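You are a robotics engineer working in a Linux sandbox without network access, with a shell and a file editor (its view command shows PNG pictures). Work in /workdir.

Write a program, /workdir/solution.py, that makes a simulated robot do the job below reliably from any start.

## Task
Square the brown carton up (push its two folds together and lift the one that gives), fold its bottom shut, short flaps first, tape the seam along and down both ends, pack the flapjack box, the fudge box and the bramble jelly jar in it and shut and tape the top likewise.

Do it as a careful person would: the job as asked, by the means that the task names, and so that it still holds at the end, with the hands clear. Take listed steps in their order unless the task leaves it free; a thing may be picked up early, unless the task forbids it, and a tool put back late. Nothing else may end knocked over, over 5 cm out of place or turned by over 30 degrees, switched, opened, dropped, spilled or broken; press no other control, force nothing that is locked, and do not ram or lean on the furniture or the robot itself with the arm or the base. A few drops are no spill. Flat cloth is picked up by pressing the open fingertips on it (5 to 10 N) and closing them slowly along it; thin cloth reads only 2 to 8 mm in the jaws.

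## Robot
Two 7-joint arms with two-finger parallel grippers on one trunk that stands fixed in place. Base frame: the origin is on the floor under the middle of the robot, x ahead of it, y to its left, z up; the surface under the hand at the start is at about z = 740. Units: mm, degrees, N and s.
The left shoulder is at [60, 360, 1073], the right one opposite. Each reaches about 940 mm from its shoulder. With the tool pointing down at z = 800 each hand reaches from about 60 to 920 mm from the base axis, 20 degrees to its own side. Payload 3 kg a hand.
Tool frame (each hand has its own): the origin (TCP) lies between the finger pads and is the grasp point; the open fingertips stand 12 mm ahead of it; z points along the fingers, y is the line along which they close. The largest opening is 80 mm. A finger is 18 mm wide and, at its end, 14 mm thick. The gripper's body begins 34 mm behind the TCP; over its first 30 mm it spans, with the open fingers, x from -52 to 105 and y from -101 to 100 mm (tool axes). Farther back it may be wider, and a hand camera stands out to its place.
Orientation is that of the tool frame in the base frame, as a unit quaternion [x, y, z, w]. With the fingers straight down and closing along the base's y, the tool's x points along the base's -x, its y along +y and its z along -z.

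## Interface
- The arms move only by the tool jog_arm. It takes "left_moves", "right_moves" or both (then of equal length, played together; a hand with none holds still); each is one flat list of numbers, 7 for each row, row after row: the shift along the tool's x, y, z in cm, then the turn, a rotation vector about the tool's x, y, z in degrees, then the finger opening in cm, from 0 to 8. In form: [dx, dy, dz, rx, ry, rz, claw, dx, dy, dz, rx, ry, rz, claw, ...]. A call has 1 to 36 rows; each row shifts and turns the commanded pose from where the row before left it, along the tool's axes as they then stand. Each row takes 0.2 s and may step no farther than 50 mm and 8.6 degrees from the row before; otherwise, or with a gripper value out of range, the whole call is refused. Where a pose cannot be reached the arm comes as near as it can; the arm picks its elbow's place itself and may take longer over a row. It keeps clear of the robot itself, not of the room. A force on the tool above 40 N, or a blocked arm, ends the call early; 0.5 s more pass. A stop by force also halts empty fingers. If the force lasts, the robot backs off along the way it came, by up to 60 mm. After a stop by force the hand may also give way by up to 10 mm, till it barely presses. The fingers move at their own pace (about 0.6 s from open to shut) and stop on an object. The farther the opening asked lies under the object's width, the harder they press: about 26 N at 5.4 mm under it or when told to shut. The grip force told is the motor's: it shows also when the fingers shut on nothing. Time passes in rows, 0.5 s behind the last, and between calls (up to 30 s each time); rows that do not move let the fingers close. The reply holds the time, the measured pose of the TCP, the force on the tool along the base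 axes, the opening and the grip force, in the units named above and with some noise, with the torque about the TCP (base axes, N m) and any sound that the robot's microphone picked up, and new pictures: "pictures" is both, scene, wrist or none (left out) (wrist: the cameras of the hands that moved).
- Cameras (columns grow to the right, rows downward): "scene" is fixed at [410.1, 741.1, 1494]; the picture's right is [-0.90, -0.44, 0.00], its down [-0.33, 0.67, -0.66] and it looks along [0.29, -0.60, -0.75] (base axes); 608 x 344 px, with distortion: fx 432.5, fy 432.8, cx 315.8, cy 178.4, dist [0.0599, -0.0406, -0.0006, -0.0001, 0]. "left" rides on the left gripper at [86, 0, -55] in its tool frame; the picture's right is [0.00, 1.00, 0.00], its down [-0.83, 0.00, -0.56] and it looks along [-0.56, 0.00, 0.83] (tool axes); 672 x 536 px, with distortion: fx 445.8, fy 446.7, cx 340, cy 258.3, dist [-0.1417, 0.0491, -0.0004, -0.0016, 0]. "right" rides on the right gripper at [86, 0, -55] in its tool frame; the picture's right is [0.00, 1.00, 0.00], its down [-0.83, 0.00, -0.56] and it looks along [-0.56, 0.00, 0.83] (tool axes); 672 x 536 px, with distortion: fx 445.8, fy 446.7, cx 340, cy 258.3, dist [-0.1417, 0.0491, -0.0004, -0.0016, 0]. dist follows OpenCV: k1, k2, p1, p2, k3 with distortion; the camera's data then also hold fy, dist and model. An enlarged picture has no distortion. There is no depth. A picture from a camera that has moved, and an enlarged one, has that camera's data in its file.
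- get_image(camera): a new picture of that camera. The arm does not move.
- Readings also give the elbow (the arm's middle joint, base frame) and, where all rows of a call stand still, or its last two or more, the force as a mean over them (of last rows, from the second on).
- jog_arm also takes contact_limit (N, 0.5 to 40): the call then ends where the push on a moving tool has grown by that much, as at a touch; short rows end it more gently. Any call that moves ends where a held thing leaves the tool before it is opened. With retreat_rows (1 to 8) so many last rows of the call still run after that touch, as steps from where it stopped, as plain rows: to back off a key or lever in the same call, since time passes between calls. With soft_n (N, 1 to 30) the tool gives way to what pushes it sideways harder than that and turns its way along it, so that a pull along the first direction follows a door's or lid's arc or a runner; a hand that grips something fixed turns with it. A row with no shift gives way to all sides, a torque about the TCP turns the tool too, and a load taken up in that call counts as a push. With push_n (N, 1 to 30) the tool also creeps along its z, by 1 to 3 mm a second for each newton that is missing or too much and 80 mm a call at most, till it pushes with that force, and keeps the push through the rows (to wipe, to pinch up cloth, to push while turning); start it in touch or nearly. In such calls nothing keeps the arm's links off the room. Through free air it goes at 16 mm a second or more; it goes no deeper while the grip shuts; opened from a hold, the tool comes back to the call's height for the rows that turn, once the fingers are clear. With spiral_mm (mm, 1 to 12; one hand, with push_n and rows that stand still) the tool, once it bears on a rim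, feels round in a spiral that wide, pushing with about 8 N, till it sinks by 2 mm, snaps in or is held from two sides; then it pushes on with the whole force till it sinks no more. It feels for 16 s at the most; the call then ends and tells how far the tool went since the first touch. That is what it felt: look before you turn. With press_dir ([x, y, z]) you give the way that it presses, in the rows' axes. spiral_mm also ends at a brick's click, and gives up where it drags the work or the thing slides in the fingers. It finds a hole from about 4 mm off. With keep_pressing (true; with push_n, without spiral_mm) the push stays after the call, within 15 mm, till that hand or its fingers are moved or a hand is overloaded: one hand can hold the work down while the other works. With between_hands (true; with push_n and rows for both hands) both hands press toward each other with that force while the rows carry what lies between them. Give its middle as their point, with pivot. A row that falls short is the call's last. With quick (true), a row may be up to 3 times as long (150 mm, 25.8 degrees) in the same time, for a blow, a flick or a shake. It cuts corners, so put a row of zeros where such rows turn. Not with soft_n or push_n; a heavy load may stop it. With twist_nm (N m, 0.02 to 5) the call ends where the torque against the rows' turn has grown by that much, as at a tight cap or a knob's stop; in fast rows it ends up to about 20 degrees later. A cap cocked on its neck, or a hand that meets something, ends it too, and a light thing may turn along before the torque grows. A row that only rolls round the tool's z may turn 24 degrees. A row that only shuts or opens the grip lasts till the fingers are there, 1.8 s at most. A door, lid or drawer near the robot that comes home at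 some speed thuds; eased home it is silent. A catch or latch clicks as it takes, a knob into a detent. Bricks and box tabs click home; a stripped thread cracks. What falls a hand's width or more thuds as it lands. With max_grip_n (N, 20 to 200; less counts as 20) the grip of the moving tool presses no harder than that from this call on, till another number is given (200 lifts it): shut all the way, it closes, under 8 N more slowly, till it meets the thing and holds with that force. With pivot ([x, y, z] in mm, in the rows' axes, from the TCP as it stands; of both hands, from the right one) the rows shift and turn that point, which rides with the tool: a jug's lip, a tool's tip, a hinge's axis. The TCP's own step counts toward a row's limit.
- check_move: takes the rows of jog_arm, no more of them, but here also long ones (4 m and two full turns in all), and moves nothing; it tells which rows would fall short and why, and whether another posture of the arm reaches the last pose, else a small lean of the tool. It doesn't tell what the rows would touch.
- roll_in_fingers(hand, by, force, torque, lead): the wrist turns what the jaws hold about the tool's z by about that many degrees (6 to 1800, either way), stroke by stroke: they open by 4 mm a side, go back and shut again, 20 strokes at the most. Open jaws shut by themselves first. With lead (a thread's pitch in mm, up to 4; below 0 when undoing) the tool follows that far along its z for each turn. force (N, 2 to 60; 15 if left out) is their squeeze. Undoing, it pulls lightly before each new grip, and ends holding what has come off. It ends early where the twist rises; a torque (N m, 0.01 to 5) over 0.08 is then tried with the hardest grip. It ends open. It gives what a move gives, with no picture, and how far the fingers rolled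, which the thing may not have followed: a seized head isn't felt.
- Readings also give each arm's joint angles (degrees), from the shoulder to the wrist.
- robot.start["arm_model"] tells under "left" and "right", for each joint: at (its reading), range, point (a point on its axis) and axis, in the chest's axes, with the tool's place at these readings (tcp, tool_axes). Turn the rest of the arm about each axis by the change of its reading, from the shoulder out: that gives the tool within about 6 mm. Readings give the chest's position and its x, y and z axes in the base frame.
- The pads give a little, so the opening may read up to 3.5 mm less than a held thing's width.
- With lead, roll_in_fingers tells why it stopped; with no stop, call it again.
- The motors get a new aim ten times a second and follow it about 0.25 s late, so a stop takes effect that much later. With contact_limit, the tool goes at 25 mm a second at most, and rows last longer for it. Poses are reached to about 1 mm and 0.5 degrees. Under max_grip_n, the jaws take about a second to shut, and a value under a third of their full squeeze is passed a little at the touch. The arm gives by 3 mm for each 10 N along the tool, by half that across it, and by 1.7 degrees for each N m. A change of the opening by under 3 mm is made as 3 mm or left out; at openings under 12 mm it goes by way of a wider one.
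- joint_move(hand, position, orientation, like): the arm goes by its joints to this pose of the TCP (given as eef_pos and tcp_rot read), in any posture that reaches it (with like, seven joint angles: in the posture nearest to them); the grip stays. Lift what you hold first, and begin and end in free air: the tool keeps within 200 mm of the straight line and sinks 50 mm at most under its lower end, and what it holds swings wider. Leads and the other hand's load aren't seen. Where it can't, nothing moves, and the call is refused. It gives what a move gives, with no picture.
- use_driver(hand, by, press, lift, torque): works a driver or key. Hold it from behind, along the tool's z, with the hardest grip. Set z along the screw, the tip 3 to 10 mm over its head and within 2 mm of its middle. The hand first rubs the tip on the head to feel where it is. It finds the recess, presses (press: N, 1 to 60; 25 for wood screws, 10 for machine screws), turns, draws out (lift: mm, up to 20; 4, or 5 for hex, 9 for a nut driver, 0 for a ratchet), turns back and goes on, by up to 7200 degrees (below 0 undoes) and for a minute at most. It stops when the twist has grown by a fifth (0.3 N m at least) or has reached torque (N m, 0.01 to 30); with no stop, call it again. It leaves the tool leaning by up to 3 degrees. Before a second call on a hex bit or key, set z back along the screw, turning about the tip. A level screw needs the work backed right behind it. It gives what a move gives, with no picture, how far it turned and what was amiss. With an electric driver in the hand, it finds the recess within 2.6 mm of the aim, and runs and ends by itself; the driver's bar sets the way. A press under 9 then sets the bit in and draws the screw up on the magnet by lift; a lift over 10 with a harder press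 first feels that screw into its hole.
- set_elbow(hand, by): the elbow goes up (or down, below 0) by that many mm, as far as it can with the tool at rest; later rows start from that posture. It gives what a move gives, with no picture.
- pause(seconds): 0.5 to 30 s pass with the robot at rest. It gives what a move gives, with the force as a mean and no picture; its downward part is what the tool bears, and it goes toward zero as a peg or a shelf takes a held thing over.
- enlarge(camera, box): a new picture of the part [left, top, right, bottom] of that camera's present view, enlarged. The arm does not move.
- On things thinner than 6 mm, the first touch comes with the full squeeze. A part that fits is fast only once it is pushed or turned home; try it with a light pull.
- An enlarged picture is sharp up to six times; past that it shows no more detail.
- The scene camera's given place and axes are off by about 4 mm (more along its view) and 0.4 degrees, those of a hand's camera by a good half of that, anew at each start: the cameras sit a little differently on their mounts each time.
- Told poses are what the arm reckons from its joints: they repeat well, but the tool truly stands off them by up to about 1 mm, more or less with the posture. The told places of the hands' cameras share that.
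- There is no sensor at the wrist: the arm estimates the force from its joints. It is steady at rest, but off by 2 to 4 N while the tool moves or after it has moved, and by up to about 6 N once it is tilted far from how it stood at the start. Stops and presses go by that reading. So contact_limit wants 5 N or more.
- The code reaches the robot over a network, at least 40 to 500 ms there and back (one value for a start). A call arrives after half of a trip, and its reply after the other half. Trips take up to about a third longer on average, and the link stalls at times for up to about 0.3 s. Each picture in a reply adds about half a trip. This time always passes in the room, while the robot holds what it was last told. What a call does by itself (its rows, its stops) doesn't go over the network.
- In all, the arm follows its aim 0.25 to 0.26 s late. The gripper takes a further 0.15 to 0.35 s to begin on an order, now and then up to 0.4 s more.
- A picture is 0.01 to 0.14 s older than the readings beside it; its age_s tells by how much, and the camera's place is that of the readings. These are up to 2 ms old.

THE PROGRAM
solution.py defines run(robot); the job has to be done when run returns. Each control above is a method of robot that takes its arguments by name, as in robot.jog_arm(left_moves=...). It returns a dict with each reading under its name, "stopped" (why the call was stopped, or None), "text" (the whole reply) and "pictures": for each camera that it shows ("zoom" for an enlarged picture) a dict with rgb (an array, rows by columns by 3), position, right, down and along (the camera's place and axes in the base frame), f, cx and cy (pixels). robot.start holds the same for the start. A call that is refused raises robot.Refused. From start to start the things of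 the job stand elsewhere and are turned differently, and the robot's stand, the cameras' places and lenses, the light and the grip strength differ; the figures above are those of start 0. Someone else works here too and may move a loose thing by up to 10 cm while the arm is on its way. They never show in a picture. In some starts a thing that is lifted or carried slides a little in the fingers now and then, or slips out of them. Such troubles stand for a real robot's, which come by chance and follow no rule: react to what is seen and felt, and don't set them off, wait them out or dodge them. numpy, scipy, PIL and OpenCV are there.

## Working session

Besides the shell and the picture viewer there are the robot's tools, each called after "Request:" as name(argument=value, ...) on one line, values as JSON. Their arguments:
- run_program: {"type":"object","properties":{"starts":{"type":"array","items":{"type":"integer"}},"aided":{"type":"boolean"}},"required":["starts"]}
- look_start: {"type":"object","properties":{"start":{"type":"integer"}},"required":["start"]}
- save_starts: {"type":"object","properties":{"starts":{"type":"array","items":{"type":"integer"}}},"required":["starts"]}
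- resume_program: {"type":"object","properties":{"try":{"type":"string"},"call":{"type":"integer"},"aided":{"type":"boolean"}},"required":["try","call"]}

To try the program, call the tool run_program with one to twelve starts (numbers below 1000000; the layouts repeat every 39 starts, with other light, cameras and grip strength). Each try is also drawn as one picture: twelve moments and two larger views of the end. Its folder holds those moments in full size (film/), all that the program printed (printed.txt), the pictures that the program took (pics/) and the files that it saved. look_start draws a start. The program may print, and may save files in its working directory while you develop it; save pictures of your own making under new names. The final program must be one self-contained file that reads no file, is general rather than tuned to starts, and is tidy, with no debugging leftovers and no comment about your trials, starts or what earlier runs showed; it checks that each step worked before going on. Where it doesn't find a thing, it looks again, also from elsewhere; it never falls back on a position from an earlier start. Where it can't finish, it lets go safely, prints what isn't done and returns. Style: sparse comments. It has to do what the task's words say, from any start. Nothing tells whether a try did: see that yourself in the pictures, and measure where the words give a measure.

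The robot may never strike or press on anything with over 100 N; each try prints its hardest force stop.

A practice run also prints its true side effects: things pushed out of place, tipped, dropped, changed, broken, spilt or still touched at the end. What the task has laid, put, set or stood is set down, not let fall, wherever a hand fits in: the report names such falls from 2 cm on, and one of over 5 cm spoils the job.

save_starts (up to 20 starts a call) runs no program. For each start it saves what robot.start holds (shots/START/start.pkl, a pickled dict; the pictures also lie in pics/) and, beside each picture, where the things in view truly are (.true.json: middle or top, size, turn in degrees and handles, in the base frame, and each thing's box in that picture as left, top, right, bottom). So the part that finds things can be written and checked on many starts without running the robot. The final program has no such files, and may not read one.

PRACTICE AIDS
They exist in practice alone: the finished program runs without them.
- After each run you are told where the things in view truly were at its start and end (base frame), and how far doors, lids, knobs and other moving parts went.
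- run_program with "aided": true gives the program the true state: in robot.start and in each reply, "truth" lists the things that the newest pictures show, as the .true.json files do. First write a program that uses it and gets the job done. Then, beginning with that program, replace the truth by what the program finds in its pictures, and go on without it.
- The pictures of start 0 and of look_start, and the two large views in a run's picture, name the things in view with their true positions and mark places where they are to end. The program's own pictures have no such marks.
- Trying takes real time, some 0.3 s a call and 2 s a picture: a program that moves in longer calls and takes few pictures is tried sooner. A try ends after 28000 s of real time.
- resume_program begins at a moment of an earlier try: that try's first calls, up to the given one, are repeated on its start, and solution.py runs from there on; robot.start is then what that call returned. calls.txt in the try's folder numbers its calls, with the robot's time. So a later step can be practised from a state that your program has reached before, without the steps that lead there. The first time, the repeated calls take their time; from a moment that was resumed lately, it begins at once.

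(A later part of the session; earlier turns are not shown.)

```bash
cd /workdir; ls; wc -l src/*.py dev/*; cat src/50_job.py
```

```text
__pycache__
dev
pics
runs
shots
solution.py
src
start0
tmp
   165 src/10_geom.py
   155 src/20_arm.py
   169 src/30_bot.py
   153 src/35_things.py
   286 src/40_vision.py
   745 src/50_job.py
     1 dev/build.sh
    46 dev/cam.py
    93 dev/dry.py
     4 dev/drys.sh
     2 dev/e.py
    21 dev/e1.py
     2 dev/e_full.py
     7 dev/ed.py
    10 dev/ev.py
   119 dev/hook.py
    36 dev/kin.py
     1 dev/last.sh
     2 dev/lg.sh
    42 dev/lib0.py
   109 dev/lib1.py
    16 dev/montage.py
    26 dev/off.py
    90 dev/plan.py
     5 dev/sm.sh
    23 dev/sv.py
    33 dev/vt.py
  2361 total

# Fingers down, camera to the hand's own side.
OUTWARD = {h: facing(-Z, SIDE[h] * Y) for h in HANDS}
# From the fingertips' edge on the side away from the camera, and on its side, to the TCP.
FROM_EDGE, FROM_CAMERA_EDGE = shift(9, 0, -12), shift(-9, 0, -12)
CARRY_LEVEL = BOARD_LEVEL + 260
PITCHES = [(-65,), (-80,), (-48,)]
OPEN_TIPS, SHUT_TIPS = [(-9, 0, 12), (9, 0, 12)], corners((-9, -14, 12), (9, 14, 12))

# The tape gun: its roller from its pose, and the hand from the roller.
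ROLLER, ROLLER_RADIUS = shift(141.5, -50.5, Gun.height), 12
GRIP = shift(-186, 33.5, 5) @ turn(Y, 196)
TAPE_DEPTHS = {'far': 7.5, 'seam': 6, 'near': 7}
GUN_BALLS = [(*apply(inv(ROLLER @ GRIP), (x, y, Gun.height)), r)
             for x, y, r in ((35, 10, 58), (133, -45, 30), (95, -30, 35), (-135, -17, 20))]


def leaning(h, angle):
    """Fingers down and inward, the wrist leaning to the hand's own side."""
    return turn(X, -SIDE[h] * angle) @ OUTWARD[h]


def viewing(target, bearing, slope, distance):
    """The hand whose camera sees the target from that bearing, `slope` degrees off the vertical."""
    return shift(target) @ turn(Z, bearing) @ turn(Y, slope) @ shift(0, 0, distance) @ turn(X, 180) @ turn(Y, 34) @ shift(-86, 0, 55)


def on_flap(frame, h, angle, r, gap, R, tips=OPEN_TIPS, half=WIDTH, wall=LONG_WALL, inside=False):
    """The hand, turned like R, with its tips on the flap of its own side, r from the crease."""
    along, normal = vec(0, -SIDE[h] * sin(angle), cos(angle)), vec(0, SIDE[h] * cos(angle), sin(angle))
    point = vec(0, SIDE[h] * half, wall) + r * along + (-gap if inside else gap + CARD) * normal
    tips, normal = apply(R, tips), -normal if inside else normal
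    return frame @ shift(point - tips.mean(0) - normal * ((tips - tips.mean(0)) @ normal).min()) @ R


def both(make, *values):
    return {h: [make(h, *np.atleast_1d(v)) for v in values] for h in HANDS}


def part(plan, first, last=None):
    return {h: path[first:last] for h, path in plan.items()}


def in_turns(legs):
    """One plan from legs that the hands make one after the other."""
    plan = {h: [next(path[0] for hand, path in legs if hand == h)] for h in HANDS[::-1]}
    for hand, path in legs:
        for h in HANDS:
            plan[h] += path if h == hand else plan[h][-1:] * len(path)
    return plan


def squaring_plan(flat, goal, inward, stretch):
    """The right hand is a stop at its fold. The left lifts the other fold and takes it past square.
    The hands in `inward` begin leaning over the carton, clear of what stands beside it; `stretch` tilts the left for reach."""
    def fold(h, angle, squeeze=0, lift=0):
        frame = blend(flat, goal @ shift(0, WIDTH, 0), np.interp(angle, [6, 70], [0, 1])) @ shift(0, 0, lift)
        first = -20 * (h in inward)
        if h == 'right':
            lean = np.interp(angle, [13, 33, 86], [first, 0, 36])
            y = -2 * WIDTH - CARD * sin(angle) + squeeze + min(lean, 0) / 10
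            return frame @ shift(0, y, 2 + 18 * sin(max(lean, 0))) @ leaning(h, lean) @ FROM_EDGE
        # The near finger pushes the fold; the far one steps on to the upper wall and takes over.
        lean = np.interp(angle, [6, 28], [first, 0])
        tilt = np.interp(angle, [54, 68, 78, 86, 110], [stretch, 15, 15, 7.5, 0])
        depth = np.interp(angle, [13, 54, 64, 78, 86, 110, 132], [5 - 7 * sin(stretch), 5, 9, 9, 12, 3, 2])
        yaw = np.interp(angle, [68, 78], [0, -20])
        y, z = 2 * LENGTH * cos(angle) + CARD * sin(min(angle, 90)) - lean / 10, 2 * CARD + 2 * LENGTH * sin(angle)
        return frame @ shift(-30, y - squeeze, z - depth) @ turn(Z, yaw) @ turn(Y, -tilt) @ leaning(h, lean) @ shift(9, 30, -12)

    steps = [(0, 10), (6, 10), (13, 6), (28, 3), (42, 2), (54, 2), (61, 1), (68, 1), (73, 1), (78, 1), 86]
    plan = both(fold, (0, -7, 110), (0, -7, 20), (0, -7), *steps)
    plan['left'] += [fold('left', a) for a in (93, 101, 110, 118, 125, 132)]
    plan['left'] += [fold('left', *a) for a in ((90, -2, 12), (88, -30, 30), (88, -130, 60))]
    plan['right'] += [fold('right', 86, -15, 10), fold('right', 86, -120, 230)]
    return plan


def tipping_path(carton, here, there, h, pitch):
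    """Level fingers squeeze the long walls and tip the carton away by 90 degrees."""
    ends = [LONG_WALL + (CARD if flaps == SHUT else FLAP) for flaps in (carton.down, carton.up)]
    hull = corners((-LENGTH - CARD, 0, -ends[0]), (LENGTH + CARD, 0, ends[1]))
    start, x, z = (90, -30, 20) if carton.lying else (0, -60, 30)

    def hold(t, lift, gap, up=0):
        height = lift - apply(turn(Y, start + 90 * t), hull)[:, 2].min()
        return (blend(here, there, t) @ shift(0, 0, height + up) @ turn(Y, 90 * t) @ shift(x, SIDE[h] * (WIDTH + CARD + gap), z)
                @ turn(Y, pitch) @ leaning(h, 77) @ turn(Z, 180) @ FROM_CAMERA_EDGE)

    turning = [(t, 8, -6) for t in np.linspace(0, 1, 10)]
    return [hold(*a) for a in ((0, 0, 50, 150), (0, 0, 22), (0, 0, -6), *turning, (1, 0, -6), (1, 0, 8), (1, 0, 30, 25), (1, 0, 50, 150))]


def sliding_path(carton, there, h, pitch, camera_up):
    R = turn(Y, pitch) @ (leaning(h, 55) @ turn(Z, 180) @ FROM_CAMERA_EDGE if camera_up else leaning(h, 45) @ FROM_EDGE)
    return [blend(carton.pose, there, t) @ shift(0, SIDE[h] * (WIDTH + CARD + gap), carton.height + 15 + up) @ R
            for t, gap, up in ((0, 60, 100), (0, 18, 0), (0, -2, 0), (.5, -2, 0), (1, -2, 0), (1, 15, 0), (1, 60, 100))]


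def spreading_plan(frame):
    def press(h, angle, gap=0, lift=0):
        return shift(0, 0, lift) @ on_flap(frame, h, -angle, 58, gap, leaning(h, 18), inside=True)

    return both(press, (0, 14, 110), (0, 14), *range(0, 106, 15), 80, 60, 40, (30, 10, 90))


def short_flaps_plan(frame):
    def press(h, angle, gap=0, lift=0):
        R = turn(Z, -76) @ leaning(h, 22) @ turn(Z, 180)
        r = np.interp(angle, [0, 45, 90, 120], [64, 52, 42, 48])
        return shift(0, 0, lift) @ on_flap(frame @ turn(Z, 90), h, angle, r, gap, R, SHUT_TIPS, LENGTH, SHORT_WALL)

    return both(press, (0, 18, 60), (0, 18), *np.linspace(0, 120, 11), 100, 80, 60, 30, (0, 18, 60))


def long_flaps_plan(frame):
    def press(h, angle, gap=0, lift=0):
        lean = np.interp(angle, [-20, 0, 30, 60], [-8, 0, 28, 42])
        if angle > 0:
            return shift(0, 0, lift) @ on_flap(frame, h, angle, np.interp(angle, [30, 90], [68, 54]), gap, leaning(h, lean))
        # A push under a splayed flap would lift the carton, so the fingers' sides take its edge.
        edge = vec(0, SIDE[h] * (WIDTH + gap - FLAP * sin(angle) + CARD * cos(angle)), LONG_WALL + FLAP * cos(angle) + lift)
        return frame @ shift(edge) @ leaning(h, lean) @ shift(9, 0, np.interp(angle, [-70, 0], [1, 9]))

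    return both(press, (-75, 22, 110), (-75, 22), *range(-75, 76, 15), 95, 75, 60, 45, (30, 8), (30, 70, 70))


def pinning_legs(frame):
    """The left fingers keep the short flaps down till the first long flap is over them."""
    pins = [frame @ shift(0, 60, SHORT_WALL + CARD + 12 + z) @ OUTWARD['left'] for z in (80, 50, -21)]
    return [('left', pins), ('right', long_flaps_plan(frame)['right'][:-5]), ('left', pins[::-1])]


def taping_legs(frame, depths=TAPE_DEPTHS):
    """The strip starts on the far wall and ends on the near one, the roller aimed so deep into each face.
    The left hand keeps the carton down."""
    end, top = LENGTH + CARD + ROLLER_RADIUS, LONG_WALL + CARD + ROLLER_RADIUS
    far, seam, near = depths.values()

    def roller(*steps):
        return 'right', [frame @ shift(x, 0, z) @ turn(Y, -tilt) @ facing(-Y, -Z) @ GRIP for x, z, tilt in steps]

    def astride(z, y=0):
        return frame @ shift(-65, y, LONG_WALL + CARD + z) @ turn(Y, -25) @ facing(-Z, -X) @ FROM_CAMERA_EDGE

    def beside(z, y=58):
        return frame @ shift(-10, y, LONG_WALL + CARD + z) @ leaning('left', 40) @ FROM_CAMERA_EDGE

    return {'above': ('left', [astride(95), astride(60)]),
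            'hold': ('left', [astride(-6)]),
            'come': roller((end + 30, 150, -20), (end + 14, 14, -37)),
            'far': roller((end - far, 13, -37)),
            'up': roller((end - far, 46, -37)),
            'over': roller((end + 1, 56, -34), (end + 3, top + 4, -24), (end - 17, top + 4, -5), (end - 19, top - seam, -3)),
            'begin': roller((45, top - seam, 3)),
            'aside': ('left', [astride(45), astride(60, 110), beside(45, 110), beside(15)]),
            'steady': ('left', [beside(-6)]),
            'along': roller((0, top - seam, 10), (30 - end, top - seam, 20), (14 - end, top - seam, 28)),
            'round': roller((-5 - end, top - 3, 50), (-6 - end, 45, 74)),
            'near': roller((near - end, 45, 74)),
            'down': roller((near - end, 13, 74)),
            'cut': roller((near - 2 - end, 13, 55), (near - 4 - end, 13, 39)),
            'off': roller((-20 - end, 17, 39)),
            'let go': ('left', [beside(15), beside(110, 150)]),
            'leave': roller((-25 - end, 110, 20))}


def picking_path(good, hold):
    T = good.middle(good.pose, good.form) @ hold
    home = shift(-40, 0, 0)
    return [raised(home @ T @ shift(0, 0, -60), CARRY_LEVEL - 60), T @ shift(0, 0, -40), T, shift(0, 0, 50) @ T, raised(home @ T, CARRY_LEVEL)]


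class Job:
    def __init__(self, robot):
        self.bot = Bot(robot)
        self.board, self.flat, self.carton, self.gun = Board(), Flat(), Carton(), Gun()
        self.goods = [Good('flapjack box', 'green', 115, 50, 40), Good('fudge box', 'pink', 85, 48, 36),
                      Jar('bramble jelly jar', 'red', 52, 52, 63).lies(False)]
        self.about = [self.flat, self.gun, *self.goods]
        self.eyes, self.work, self.held = Eyes(self.bot, self.board), None, None

    def furniture(self):
        B = self.board.pose
        return [Box(B, (-355, -2000, -800), (2000, -443, 2000)), Box(B, (-2000, -2000, -800), (2000, -620, 2000)),
                Box(B, (-200, -450, -800), (900, 460, 0)), Box(B, (-1500, 470, -800), (20, 2000, 28)),
                Box(B, (-440, 590, 0), (-120, 920, 180)), Box(B, (480, -500, 0), (900, 500, 850)),
                Box(ORIGIN, (-185, -485, 0), (215, 485, 745)), Box(ORIGIN, (-180, -30, 0), (-118, 30, 2000))]

    def solids(self, *but):
        leaflet = Box(self.board.pose @ shift(203, 0, -12) @ turn(Y, -55), (0, -100, -200), (325, 450, 0))
        return [leaflet] + [solid for thing in self.about if thing not in but for solid in thing.solids()]

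    def ease(self, plan, opening, *but):
        return self.bot.ease(plan, dict.fromkeys(HANDS, opening), self.furniture(), self.solids(*but))

    def pairings(self, path, styles, opening, *but):
        """Each hand has its own best styles of a path. Gives how well the best pair goes, and pairs to try."""
        ranks = []
        for h in HANDS:
            scores = []
            for style in styles:
                scores.append(self.ease({h: path(h, *style)}, opening, *but))
                if scores[-1] > .75:
                    break
            ranks.append((max(scores), [styles[i] for i in np.argsort(scores)[::-1][:2]]))
        return min(score for score, _ in ranks), list(itertools.product(*[best for _, best in ranks]))

    def ready(self, plans, opening=None, thing=None, moves=False, again=True):
        grip = opening if isinstance(opening, dict) else dict.fromkeys(HANDS if opening is not None else (), opening)
        own = thing.solids() if thing else []
        try:
            return self.bot.ready(plans, grip, self.furniture(), self.solids(thing), *(((), own) if moves else (own, ())))
        except NoWay:
            if not again:
                raise
        self.rest(*HANDS)
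        return self.ready(plans, opening, thing, moves, False)

    def rest(self, *hands):
        for h in hands:
            shoulder = self.bot.arm[h].shoulder
            x, y, _ = self.board.pose[:3, 3] - shoulder
            ahead = planar(*shoulder[:2], np.degrees(np.arctan2(y, x)), BOARD_LEVEL + 340)
            self.ready([{h: [ahead @ turn(Z, SIDE[h] * aside) @ planar(400, 0, -SIDE[h] * yaw) @ facing(-Z, -X)]}
                        for aside in (45, 30, 15, 0) for yaw in (0, 60)], again=False)

    def view_of(self, h, target, bearings, slopes, distance):
        """The view of a hand's camera from the first of these places that it gets to, as a list that may be empty."""
        try:
            self.ready([{h: [viewing(target, bearing, slope, distance)]} for bearing in bearings for slope in slopes], 80)
        except NoWay:
            return []
        return [self.eyes.view(h)]

    def views_of(self, thing, number, target=None):
        """Another number gives other views."""
        target, views = thing.pose[:3, 3] + thing.height * Z if target is None else target, []
        for h in thing.watchers:
            if not self.bot.load[h] and not (views and isinstance(thing, Good)):
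                bearings = np.roll([125, 160, 90, 195, 60], -number) * SIDE[h] + yaw_of(self.board.pose)
                views += self.view_of(h, target, bearings, thing.slopes, thing.range * (1 + .1 * number))
        return views

    def find(self, thing, views, centre, reach):
        covers = [solid for good in self.goods[:2] if good in self.about for solid in good.solids()]
        return bool(views) and self.eyes.find(thing, views, centre, reach, covers)

    def sees(self, thing):
        views = []
        for number in range(3):
            views += self.views_of(thing, number)
            if self.find(thing, views, thing.pose, [120 + 60 * number] * 2):
                return True
        return False

    def locate(self, thing):
        if not self.sees(thing):
            raise Trouble('the %s is not to be seen' % thing.name)

    def confirm(self, thing):
        """Looks from where the hands are."""
        hands = [h for h in HANDS if apart(self.bot.aim[h], thing.pose, 0) < 300 and (h == 'left' or self.gun in self.about)]
        return not hands or self.eyes.unmoved(thing, [self.eyes.view(h) for h in hands])

    def expect(self, fault, *state):
        """Looks whether the carton has come into this state."""
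        carton, before = self.carton, copy.copy(self.carton)
        carton.becomes(*state)
        if not (self.sees(carton) and self.eyes.changed(carton, before)):
            carton.becomes(before.up, before.down, before.lying)
            raise Trouble(fault)
< truncated lines 312-481 >
...ing_path, self.carton, there), styles, 80)
        bot.move(part(plan, 1, 2), dict.fromkeys(HANDS, 80), step=30)
        bot.move(part(plan, 2, 6), step=8, swing=4)
        bot.move(part(plan, 6), step=35)
        self.carton.pose = there
        self.locate(self.carton)
        self.note('slid')

    def tip_over(self):
        bot, carton = self.bot, self.carton

        def path(h, pitch):
            return tipping_path(carton, carton.pose, self.work, h, pitch)

        if apart(carton.pose, self.work) > 20 and self.pairings(path, PITCHES, 40, carton)[0] < .3:
            self.slide(self.work)
        plan = self.approach_both(path, PITCHES, 40)
        bot.move(part(plan, 1, 2), dict.fromkeys(HANDS, 40), step=30)
        self.note('tare')
        bot.move(part(plan, 2, 3), step=8)
        self.note('squeezed')
        bot.move(part(plan, 3, -4), step=20, swing=5)
        self.note('turned')
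        bot.move(part(plan, -4, -2), step=5)
        bot.move(part(plan, -2), step=35)
        carton.pose = self.work
        self.expect('the carton did not tip over', *((carton.down, carton.up) if carton.lying else (carton.up, carton.down, True)))
        self.note('tipped')

    def spread_long_flaps(self):
        bot, carton = self.bot, self.carton
        if apart(carton.pose, self.work) > 20:
            self.slide(self.work)
        plan = self.approach(carton, lambda: spreading_plan(carton.frame), 60)
        bot.move(part(plan, 1, 2), dict.fromkeys(HANDS, 60), step=25)
        bot.move(part(plan, 2, -4), step=12)
        bot.wait(3)
        bot.move(part(plan, -4), step=25)
        self.expect('the long flaps did not stay spread', SPREAD)
        self.note('spread')

    def fold_short_flaps(self):
        """Each flap is bent past shut and held, so that it stays low."""
        bot, carton = self.bot, self.carton
        plan = self.approach(carton, lambda: short_flaps_plan(carton.frame), 0)
        bot.move(part(plan, 1, 2), dict.fromkeys(HANDS, 0), step=20)
        bot.move(part(plan, 2, -5), step=12)
        self.note('short')
        bot.wait(4)
        bot.move(part(plan, -5), step=25)
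        self.expect('the short flaps did not stay folded', TUCKED)
        self.note('rest')

    def fold_long_flaps(self):
        bot, carton = self.bot, self.carton
        self.approach(carton, lambda: in_turns(pinning_legs(carton.frame)), {'left': 80, 'right': 60})
        pins, plan = pinning_legs(carton.frame)[0][1], long_flaps_plan(carton.frame)
        bot.go('left', *pins[1:], grip=80, step=15)
        self.note('pinned')
        for h in HANDS[::-1]:
            if h == 'left':
                bot.go(h, pins[1], pins[0])
                self.ready([{h: plan[h]}], 60, carton, again=False)
            bot.go(h, *plan[h][1:3], grip=60, step=30)
            bot.go(h, *plan[h][3:-5], step=12)
            self.note('long')
        bot.wait(3)
        bot.move(part(plan, -5), step=25)
        self.expect('the long flaps did not stay folded', AJAR)
        self.note('rest')

    def grasp(self, thing, h, lift, width, balls=()):
        """Shuts the fingers on the thing and lifts it."""
        bot = self.bot
        bot.go(h, bot.aim[h], grip=0)
        bot.wait(1)
        if abs(bot.width(h) - width) > 7:
            bot.go(h, bot.aim[h], lift[0], grip=width + 24, step=10)
            raise Trouble('the fingers did not get the %s' % thing.name)
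        self.about.remove(thing)
        bot.holds(h, thing.solids(), balls)
        self.held = h, thing, [*lift[::-1], bot.aim[h]]
        bot.go(h, *lift, step=25)
        self.note('%s %.1f %.1f' % (thing.name, bot.width(h), bot.now[h + '_grasp_force']))
        self.feel_load(width)

    def feel_load(self, width):
        if self.bot.width(self.held[0]) < width - 10:
            raise Dropped('the %s slipped out of the fingers' % self.held[1].name)

    def set_down(self, path):
        """Lowers what is held along the path, lets go and draws the hand back."""
        bot, h = self.bot, self.held[0]
        bot.go(h, *path[1:-1], step=30)
        bot.go(h, path[-1], step=8)
        self.note('down')
        bot.go(h, path[-1], grip=bot.width(h) + (23 if self.held[1] is self.gun else 14))
        bot.wait(.5)
        bot.holds(h)
        self.held = None
        bot.go(h, *path[-2::-1], step=30)

    def put_back(self):
        h, thing, path = self.held
        self.ready([{h: path}])
        self.set_down(path)
        self.about.append(thing)
        self.note('put back')

    def take_gun(self):
        bot, gun = self.bot, self.gun
        self.locate(gun)
        path = self.approach(gun, lambda: {'right': [shift(0, 0, z) @ gun.pose @ ROLLER @ GRIP for z in (200, 55, 0, 25, 260)]}, 45, lead=1)['right']
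        bot.go('right', *path[1:3], grip=45, step=20)
        self.grasp(gun, 'right', path[3:], 22, GUN_BALLS)

    def lay_tape(self):
        bot, carton = self.bot, self.carton
        self.approach(carton, lambda: in_turns(taping_legs(carton.frame).values()), {'left': 80})
        paces = {'above': 45, 'come': 30, 'far': 5, 'aside': 30, 'along': 10, 'near': 4, 'off': 20, 'let go': 40, 'leave': 30}
        faces = {'far': 'far', 'up': 'far', 'begin': 'seam', 'along': 'seam', 'near': 'near', 'down': 'near'}
        depths = dict(TAPE_DEPTHS)
        for name in taping_legs(carton.frame):
            h, path = taping_legs(carton.frame, depths)[name]
            bot.go(h, *path, grip={'above': 80, 'aside': 70}.get(name), step=paces.get(name, 8), swing=5 if h == 'right' else 8)
            # Where the tape is not heard to unwind, the roller presses harder.
            while name in faces and 'rip' not in bot.now.get('heard', '') and depths[faces[name]] < 13:
                depths[faces[name]] += 2
                self.note('deeper')
                bot.go(h, taping_legs(carton.frame, depths)[name][1][-1])
            self.feel_load(22)
            self.note(name)

    def tape(self):
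        carton = self.carton
        self.take_gun()
        self.lay_tape()
        self.put_back()
        self.expect('the tape does not hold the flaps', SHUT)
        end = apply(carton.frame, (LENGTH, 0, 30))
        for h in HANDS:
            if self.eyes.taped(carton)[2] is None:
                carton.views += self.view_of(h, end, vec(50, 65, 35) * SIDE[h] + yaw_of(carton.pose), (45, 30), 280)
        self.note('taped')
        if False in self.eyes.taped(carton):
            raise Trouble('the tape does not lie along the seam and down both ends')

    def picks(self, good, holds, hands):
        """The holds and hands with which the good is easy to take, the best first."""
        found = []
        for hold, h in itertools.product(holds, hands):
            found.append((self.ease({h: picking_path(good, hold)}, good.size[1] + 14, good), hold, h))
            if sum(score > .6 for score, *_ in found) == 3:
                break
        return [pick for score, *pick in sorted(found, key=lambda f: -min(f[0], .6)) if score > .15]

    def carry(self, good, picks, places):
        """Takes the good by one of the picks and lets it go at the end of one of the paths that `places` gives for that hold."""
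        (h, path), = self.approach(good, lambda hold, h: {h: picking_path(good, hold)}, good.size[1] + 14, picks, lead=1).items()
        hold = inv(good.middle(good.pose, good.form)) @ path[2]
        self.bot.go(h, *path[1:3], step=15)
        self.grasp(good, h, path[3:], good.size[1])
        path = self.approach(self.carton, lambda k: {h: places(hold)[k]}, None, [(k,) for k in range(len(places(hold)))])[h]
        self.feel_load(good.size[1])
        self.set_down(path)
        T = path[-1] @ inv(hold)
        good.pose, good.form = planar(*T[:2, 3], yaw_of(T), BOARD_LEVEL), (0, 0, T[2, 3] - good.height - BOARD_LEVEL)
        self.note('placed')

    def packing_holds(self, good):
        if isinstance(good, Jar):
            return [] if good.lying else [planar(0, 0, a, good.height - 5) @ facing(-Z, -X) for a in (0, -45, 45, -90, 90, 180)]
        return [planar(x, 0, a, good.height - 6) @ turn(Y, -20) @ facing(-Z, X) for x in (0, -12, 12) for a in (180, 0)]

    def packing_paths(self, good, hold=None):
        """The boxes go one on the other in the middle, the only place where the hand fits in; the jar stands beside them."""
        flapjack, fudge, jar = self.goods
        floor = self.carton.frame @ shift(0, 0, -LONG_WALL)
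        if good is jar:
            ends = [[floor @ shift(x, 0, z) @ facing(-Z, -X) for x, z in ((53, 100), (57, 72.5))]]
        else:
            level, hold = good.height + (flapjack.size[2] if good is fudge else 0), self.packing_holds(good)[1]
            ends = [[floor @ planar(x, 5 * side, 90 * side, level + z) @ hold for x, z in ((0, 25), (-6, 2))] for side in (1, -1)]
        return [[raised(end[0], CARRY_LEVEL)] + end for end in ends]

    def free_spot(self, good, hold, h, hands):
        """A path that stands the good on a free spot where one of the hands can take it for packing."""
        sample, near = type(good)(good.name, good.colours[0], *good.size), self.solids(good)
        spots = [self.board.pose @ shift(v, u, 0) for v in range(-110, 111, 55) for u in range(-200, 341, 45)]
        rooms = [margin([(0, 0, 20), (0, 0, 150)], [T, T], near) for T in spots]
        for k, yaw in itertools.product(np.argsort(rooms)[:-17:-1], range(0, 360, 45)):
            sample.pose = spots[k] @ turn(Z, yaw)
            T = sample.pose @ shift(0, 0, good.height + 1.5) @ hold
            path = [raised(T, CARRY_LEVEL), shift(0, 0, 30) @ T, T]
            if (rooms[k] > good.size[0] / 2 + 20 and self.ease({h: path}, good.size[1] + 14, good) > .4
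                    and self.picks(sample, self.packing_holds(sample)[:2], hands)):
                return path

    def set_aside(self, good, hands):
        """Stands the good upright where it is easier to take. False if it cannot be."""
        if good.lying:
            holds = [turn(Y, -62) @ shift(0, 0, 8) @ facing(-Z, X)]
        elif isinstance(good, Jar):
            holds = [planar(0, 0, a, good.height - 12) @ turn(Y, tilt) @ facing(-Z, X) for tilt in (0, -25, -45) for a in range(0, 360, 45)]
        else:
            holds = [planar(x * good.size[0], 0, a, good.height - 10) @ turn(X, skew) @ turn(Y, tilt) @ facing(-Z, X)
                     for skew in (0, 10, -10, 20, -20) for x in (0, -.25, .25) for tilt in (0, -25, -45) for a in (0, 180)]
        for pick in self.picks(good, holds, HANDS):
            path = self.free_spot(good, *pick, hands)
            if path:
                self.carry(good, [pick], lambda hold: [path])
                self.about.append(good)
                self.locate(good)
                return True
        return False

    def packers(self, good):
        return [h for h in HANDS if any(self.ease({h: path}, 50, self.carton, *self.goods) > .15 for path in self.packing_paths(good))]

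    def make_room(self):
        """Goods that could not be taken from beside the spread flaps are set aside before."""
        for good in self.goods:
            self.carton.becomes(SPREAD)
            beside = min(solid.distance(good.pose[:3, 3] + 130 * Z) for solid in self.carton.solids()) < 115
            blocked = beside and not self.picks(good, self.packing_holds(good), self.packers(good))
            self.carton.becomes(OPEN)
            if blocked:
                self.locate(good)
                self.set_aside(good, self.packers(good))

    def put_in(self, good):
        hands = self.packers(good)
        self.locate(good)
        for _ in range(3):
            picks = self.picks(good, self.packing_holds(good), hands)
            if picks:
                return self.carry(good, picks, partial(self.packing_paths, good))
            # Either the good itself is set aside, or what stands in the way.
            near = sorted((other for other in self.goods if other in self.about), key=lambda other: apart(other.pose, good.pose, 0))
            if not any(self.set_aside(other, hands) for other in near[:2]):
                break
        raise Trouble('the %s is out of reach' % good.name)

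    def pack(self, good):
        carton, eyes = self.carton, self.eyes
        if good in self.about:
            self.put_in(good)
        hands = sorted(HANDS, key=lambda h: apart(self.bot.aim[h], carton.pose, 0))
        if eyes.shows(good, carton, [eyes.view(hands[0])]):
            return
        for h in hands:
            if eyes.shows(good, carton, self.view_of(h, carton.frame[:3, 3], vec(125, 160, 90) * SIDE[h] + yaw_of(carton.pose), (20, 30), 330)):
                return
        self.about.append(good)
        raise Trouble('the %s does not show in the carton' % good.name)

    def recover(self, trouble):
        """Takes the hands off the work; what one of them still holds is put back."""
        bot = self.bot
        if self.held and (isinstance(trouble, Dropped) or bot.width(self.held[0]) < 10):
            h, thing, path = self.held
            thing.pose = shift(*(bot.aim[h] - path[-1])[:2, 3], 0) @ thing.pose
            if thing is self.gun or min(solid.distance(thing.pose[:3, 3] + 20 * Z) for solid in self.carton.solids()) > 0:
                self.about.append(thing)
            bot.holds(h)
            bot.opening[h], self.held = 80, None
        for h in HANDS:
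            with contextlib.suppress(Trouble):
                back = bot.aim[h] @ shift(0, 0, -20)
                bot.go(h, back, raised(back, max(back[2, 3], min(back[2, 3] + 120, CARRY_LEVEL + 40))), step=20)
        if self.held:
            self.put_back()

    def persist(self, step):
        for tries_left in (2, 1, 0):
            try:
                return step()
            except Trouble as trouble:
                self.note('TROUBLE %s' % trouble)
                self.recover(trouble)
                if not tries_left:
                    raise

    def do(self):
        closing = [self.fold_short_flaps, self.fold_long_flaps]
        stages = [('square the carton up', [self.survey, self.choose_station, self.square_up]),
                  ('fold the bottom shut', [self.tip_over, self.spread_long_flaps, *closing]), ('tape the bottom', [self.tape]),
                  ('turn the carton over', [self.tip_over, self.tip_over, self.make_room, self.spread_long_flaps]),
                  *[('pack the ' + good.name, [partial(self.pack, good)]) for good in self.goods],
                  ('fold the top shut', closing), ('tape the top', [self.tape])]
        try:
            while stages:
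                for step in stages[0][1]:
                    self.persist(step)
                del stages[0]
        except (Trouble, self.bot.robot.Refused) as trouble:
            print('Stopped: %s. Not done: %s.' % (trouble, ', '.join(name for name, _ in stages)))
        if self.board.pose is not None:
            with contextlib.suppress(Trouble):
                self.rest(*HANDS)


def run(robot):
    Job(robot).do()
```

```bash
cd /workdir; sed -n 280,460p src/50_job.py
```

```text
            found = Finder(flat, views).find(seeds, self.board)
            if found:
                break
            if twist is None:
                raise Trouble('the flat carton is not to be seen')
            bot.move({h: [shift(0, 0, 30) @ bot.aim[h] @ turn(Z, twist)] for h in HANDS})
            views += [eyes.view(h) for h in HANDS]
        flat.pose = found.pose
        balance(views + [scene], flat)
        self.board.pose = Finder(self.board, views + [scene], flat.solids()).search(self.board.seeds(flat.pose, (100, 200)), (), 50)[1]
        return views

    def survey(self):
        """Finds everything, and from several views of board and carton how the hands' cameras sit."""
        board, flat = self.board, self.flat
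        first, views = self.find_board(), []
        for h in HANDS:
            bearings = vec(125, 160, 90, 195, 60) * SIDE[h] + yaw_of(board.pose)
            for target, order, distance in ((flat.pose[:3, 3], 0, 450), (flat.pose[:3, 3], 2, 450), (apply(board.pose, 300 * SIDE[h] * Y), 1, 380)):
                views += self.view_of(h, target, np.roll(bearings, -order), flat.slopes, distance)
        balance(first + views, board)
        if not self.find(flat, views, flat.pose, (120, 120)):
            self.locate(flat)
        finder = Finder(board, first + views, flat.solids())
        guesses = [(finder, finder.search([board.pose], (), 30)[1], (), ()), (Finder(flat, flat.views), flat.pose, (), ())]
        fits = fit(guesses, cameras=[self.eyes.cameras[h] for h in HANDS], reaches=(12, 8, 5, 4, 3))
        if not fits[0].sure:
            raise Trouble('the packing board is not to be seen')
        board.pose, flat.pose = (found.pose for found in fits)
        self.note('survey %.2f %.2f' % (fits[0].share, fits[1].share))
        for thing in self.about[1:]:
            for v, u in ((0, 300), (0, -300), (100, 380), (0, 0), (None, None)):
                if self.find(thing, views, board.pose, (240, 500)):
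                    break
                if u is None:
                    raise Trouble('the %s is not to be seen' % thing.name)
                views = views[-6:] + self.views_of(thing, 2, apply(board.pose, (v, u, 0)))

    def approach(self, thing, make, opening, options=((),), moves=False, lead=0):
        """Goes to the start of the plan that `make` gives for one of the options, and `lead` steps on,
        and looks from there whether the thing is still in its place."""
        doubted = None
        for _ in range(4):
            plans = [make(*option) for option in options]
            k = self.ready(plans, opening, thing, moves)
            if lead:
                self.bot.move(part(plans[k], 1, 1 + lead), step=30)
            if (doubted is not None and apart(doubted, thing.pose, 1) < 4) or self.confirm(thing):
                return make(*options[k])
            if lead:
                self.bot.move(part(plans[k], 0, 1))
            doubted = thing.pose
            self.locate(thing)
        raise Trouble('the %s does not stay in its place' % thing.name)

    def approach_both(self, path, styles, opening):
        options = self.pairings(path, styles, opening, self.carton)[1]
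        return self.approach(self.carton, lambda *pair: {h: path(h, *s) for h, s in zip(HANDS, pair)}, opening, options, True)

    def working_eases(self, place):
        bottom, top = (place @ shift(0, 0, LONG_WALL + z) for z in (FLAP, CARD))
        room = margin(Box(ORIGIN, (-135, -84, 0), (135, 84, 60)).points(20), [place, place], self.solids(self.flat))
        yield max(room / 25 - 2, room / 400)
        yield self.ease(in_turns(taping_legs(top).values()), 22, *self.about)
        yield self.ease(in_turns(taping_legs(bottom).values()), 22, self.flat, self.gun)
        for lying in (False, True):
            sample = Carton()
            sample.becomes(SHUT, OPEN, lying)
            yield self.pairings(partial(tipping_path, sample, place, place), PITCHES, 40, self.flat)[0]
        for frame in (bottom, top):
            yield self.ease(in_turns(pinning_legs(frame)), 80, self.flat)
            yield 3 * self.ease(short_flaps_plan(frame), 0, self.flat)

    def choose_station(self):
        """The place on the board where both arms can do all the work on the carton."""
        board, best = self.board.pose, 0
        slant = -yaw_of(board)
        likely = board @ planar(np.interp(np.linalg.norm(board[:2, 3]), [590, 690], [-35, -82]) - slant / 2, 10 + 1.2 * slant, 1.4 * slant - 20)
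        places = [board @ planar(v, u, yaw) for v in (-35, -60, -82, -104) for u in (10, -20, 40, 60, 80) for yaw in range(-36, 61, 6)]
        for count, place in enumerate(sorted(places, key=partial(apart, likely))):
            score = 1
            for ease in self.working_eases(place):
                score = min(score, ease)
                if score <= best:
                    break
            else:
                best, self.work = score, place
                self.bot.note('station', ii(apply(inv(board), place[:3, 3])), round(yaw_of(inv(board) @ place)), count, '%.2f' % best)
            if best > max(.1, .65 - count / 120):
                return
        if not best:
            raise Trouble('there is no place on the board where both arms can work')

    def choose_squaring(self):
        """Where the flat carton must lie to be squared up, where it then ends, and which hands lean inward."""
        board, flat, near, best = self.board.pose, self.flat.pose, self.solids(self.flat), (0,)
        outline, tube = self.flat.parts(ORIGIN, ())[0].points(20), corners((-130, -84, 10), (130, 84, 40))
        v0, u0 = apply(inv(board), flat[:3, 3])[:2]
        v1, u1 = apply(inv(board), self.work[:3, 3])[:2]
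        for stretch, v, u in itertools.product((0, 15), (v0, -20, -75), (u0, -18, -33, 0, -48)):
            start = board @ planar(v, u, yaw_of(inv(board) @ flat))
            way = margin(outline, [blend(flat, start, .3), start], near) / 5 if apart(flat, start) > 1 else 1
            for goal in (board @ planar(v1, u1, 0), board @ planar(-120, 115, 0)):
                for inward in ((), ('left',), ('right',), HANDS):
                    plan = squaring_plan(start, goal, inward, stretch)
                    score = min(way, margin(tube, [goal, goal], near) / 10, self.bot.freedom(plan, dict.fromkeys(HANDS, 60), near))
                    if score > .55:
                        break
                if score > best[0]:
                    best = max(best, (min(score, self.ease(plan, 60, self.flat)), start, goal, inward, stretch), key=lambda b: b[0])
                    self.bot.note('squaring', round(v), round(u), ii(apply(inv(board), goal[:3, 3])), inward, stretch, '%.2f %.2f' % (score, best[0]))
                if best[0] > .55:
                    return best[1:]
        if not best[0]:
            raise Trouble('there is no room to square the carton up')
        return best[1:]

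    def drag_flat(self, there):
        def make(yaw, h):
            here, press = self.flat.pose, planar(0, LENGTH - WIDTH, yaw, 12) @ facing(-Z, -X)
            return {h: [shift(0, 0, z) @ T @ press for T, z in ((here, 150), (here, 25), (here, 4), (there, 4), (there, 150))]}

        (h, path), = self.approach(self.flat, make, 80, list(itertools.product((0, 60, -60), HANDS))).items()
        self.bot.go(h, path[1], grip=80)
        self.bot.go(h, path[2], step=7)
        self.note('pressed')
        self.bot.go(h, path[3], step=10)
        self.bot.go(h, path[4])
        self.flat.pose = there
        self.locate(self.flat)

    def square_up(self):
        bot = self.bot
        for attempt in range(3):
            start, *style = self.choose_squaring()
            if apart(start, self.flat.pose) > 4:
                self.drag_flat(start)
            else:
                break
        plan = self.approach(self.flat, lambda: squaring_plan(self.flat.pose, *style), 60)
        bot.move(part(plan, 1, 3), dict.fromkeys(HANDS, 60), step=25)
        self.note('tare')
        bot.move(part(plan, 3, 5), step=5)
        self.note('lift')
        bot.move(part(plan, 5, 14), step=12, swing=4)
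        self.note('open')
        bot.go('right', *plan['right'][14:], step=30)
        bot.go('left', *plan['left'][14:20], step=12)
        self.note('over')
        bot.wait(14)
        bot.go('left', *plan['left'][18:13:-1], *plan['left'][20:], step=20)
        self.about[0], self.carton.pose = self.carton, style[0]
        self.carton.becomes(OPEN, OPEN, lying=True)
        if not self.sees(self.carton) or abs(self.carton.form[0]) > 15:
            self.about[0] = self.flat
            self.locate(self.flat)
            raise Trouble('the carton did not square up')
        self.note('squared')

    def slide(self, there):
        bot = self.bot
        styles = [(pitch, camera_up) for pitch in (0, -35, 35) for camera_up in (False, True)]
        plan = self.approach_both(partial(sliding_path, self.carton, there), styles, 80)
        bot.move(part(plan, 1, 2), dict.fromkeys(HANDS, 80), step=30)
        bot.move(part(plan, 2, 6), step=8, swing=4)
        bot.move(part(plan, 6), step=35)
        self.carton.pose = there
        self.locate(self.carton)
        self.note('slid')

    def tip_over(self):
        bot, carton = self.bot, self.carton

        def path(h, pitch):
            return tipping_path(carton, carton.pose, self.work, h, pitch)

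        if apart(carton.pose, self.work) > 20 and self.pairings(path, PITCHES, 40, carton)[0] < .3:
            self.slide(self.work)
        plan = self.approach_both(path, PITCHES, 40)
        bot.move(part(plan, 1, 2), dict.fromkeys(HANDS, 40), step=30)
        self.note('tare')
```

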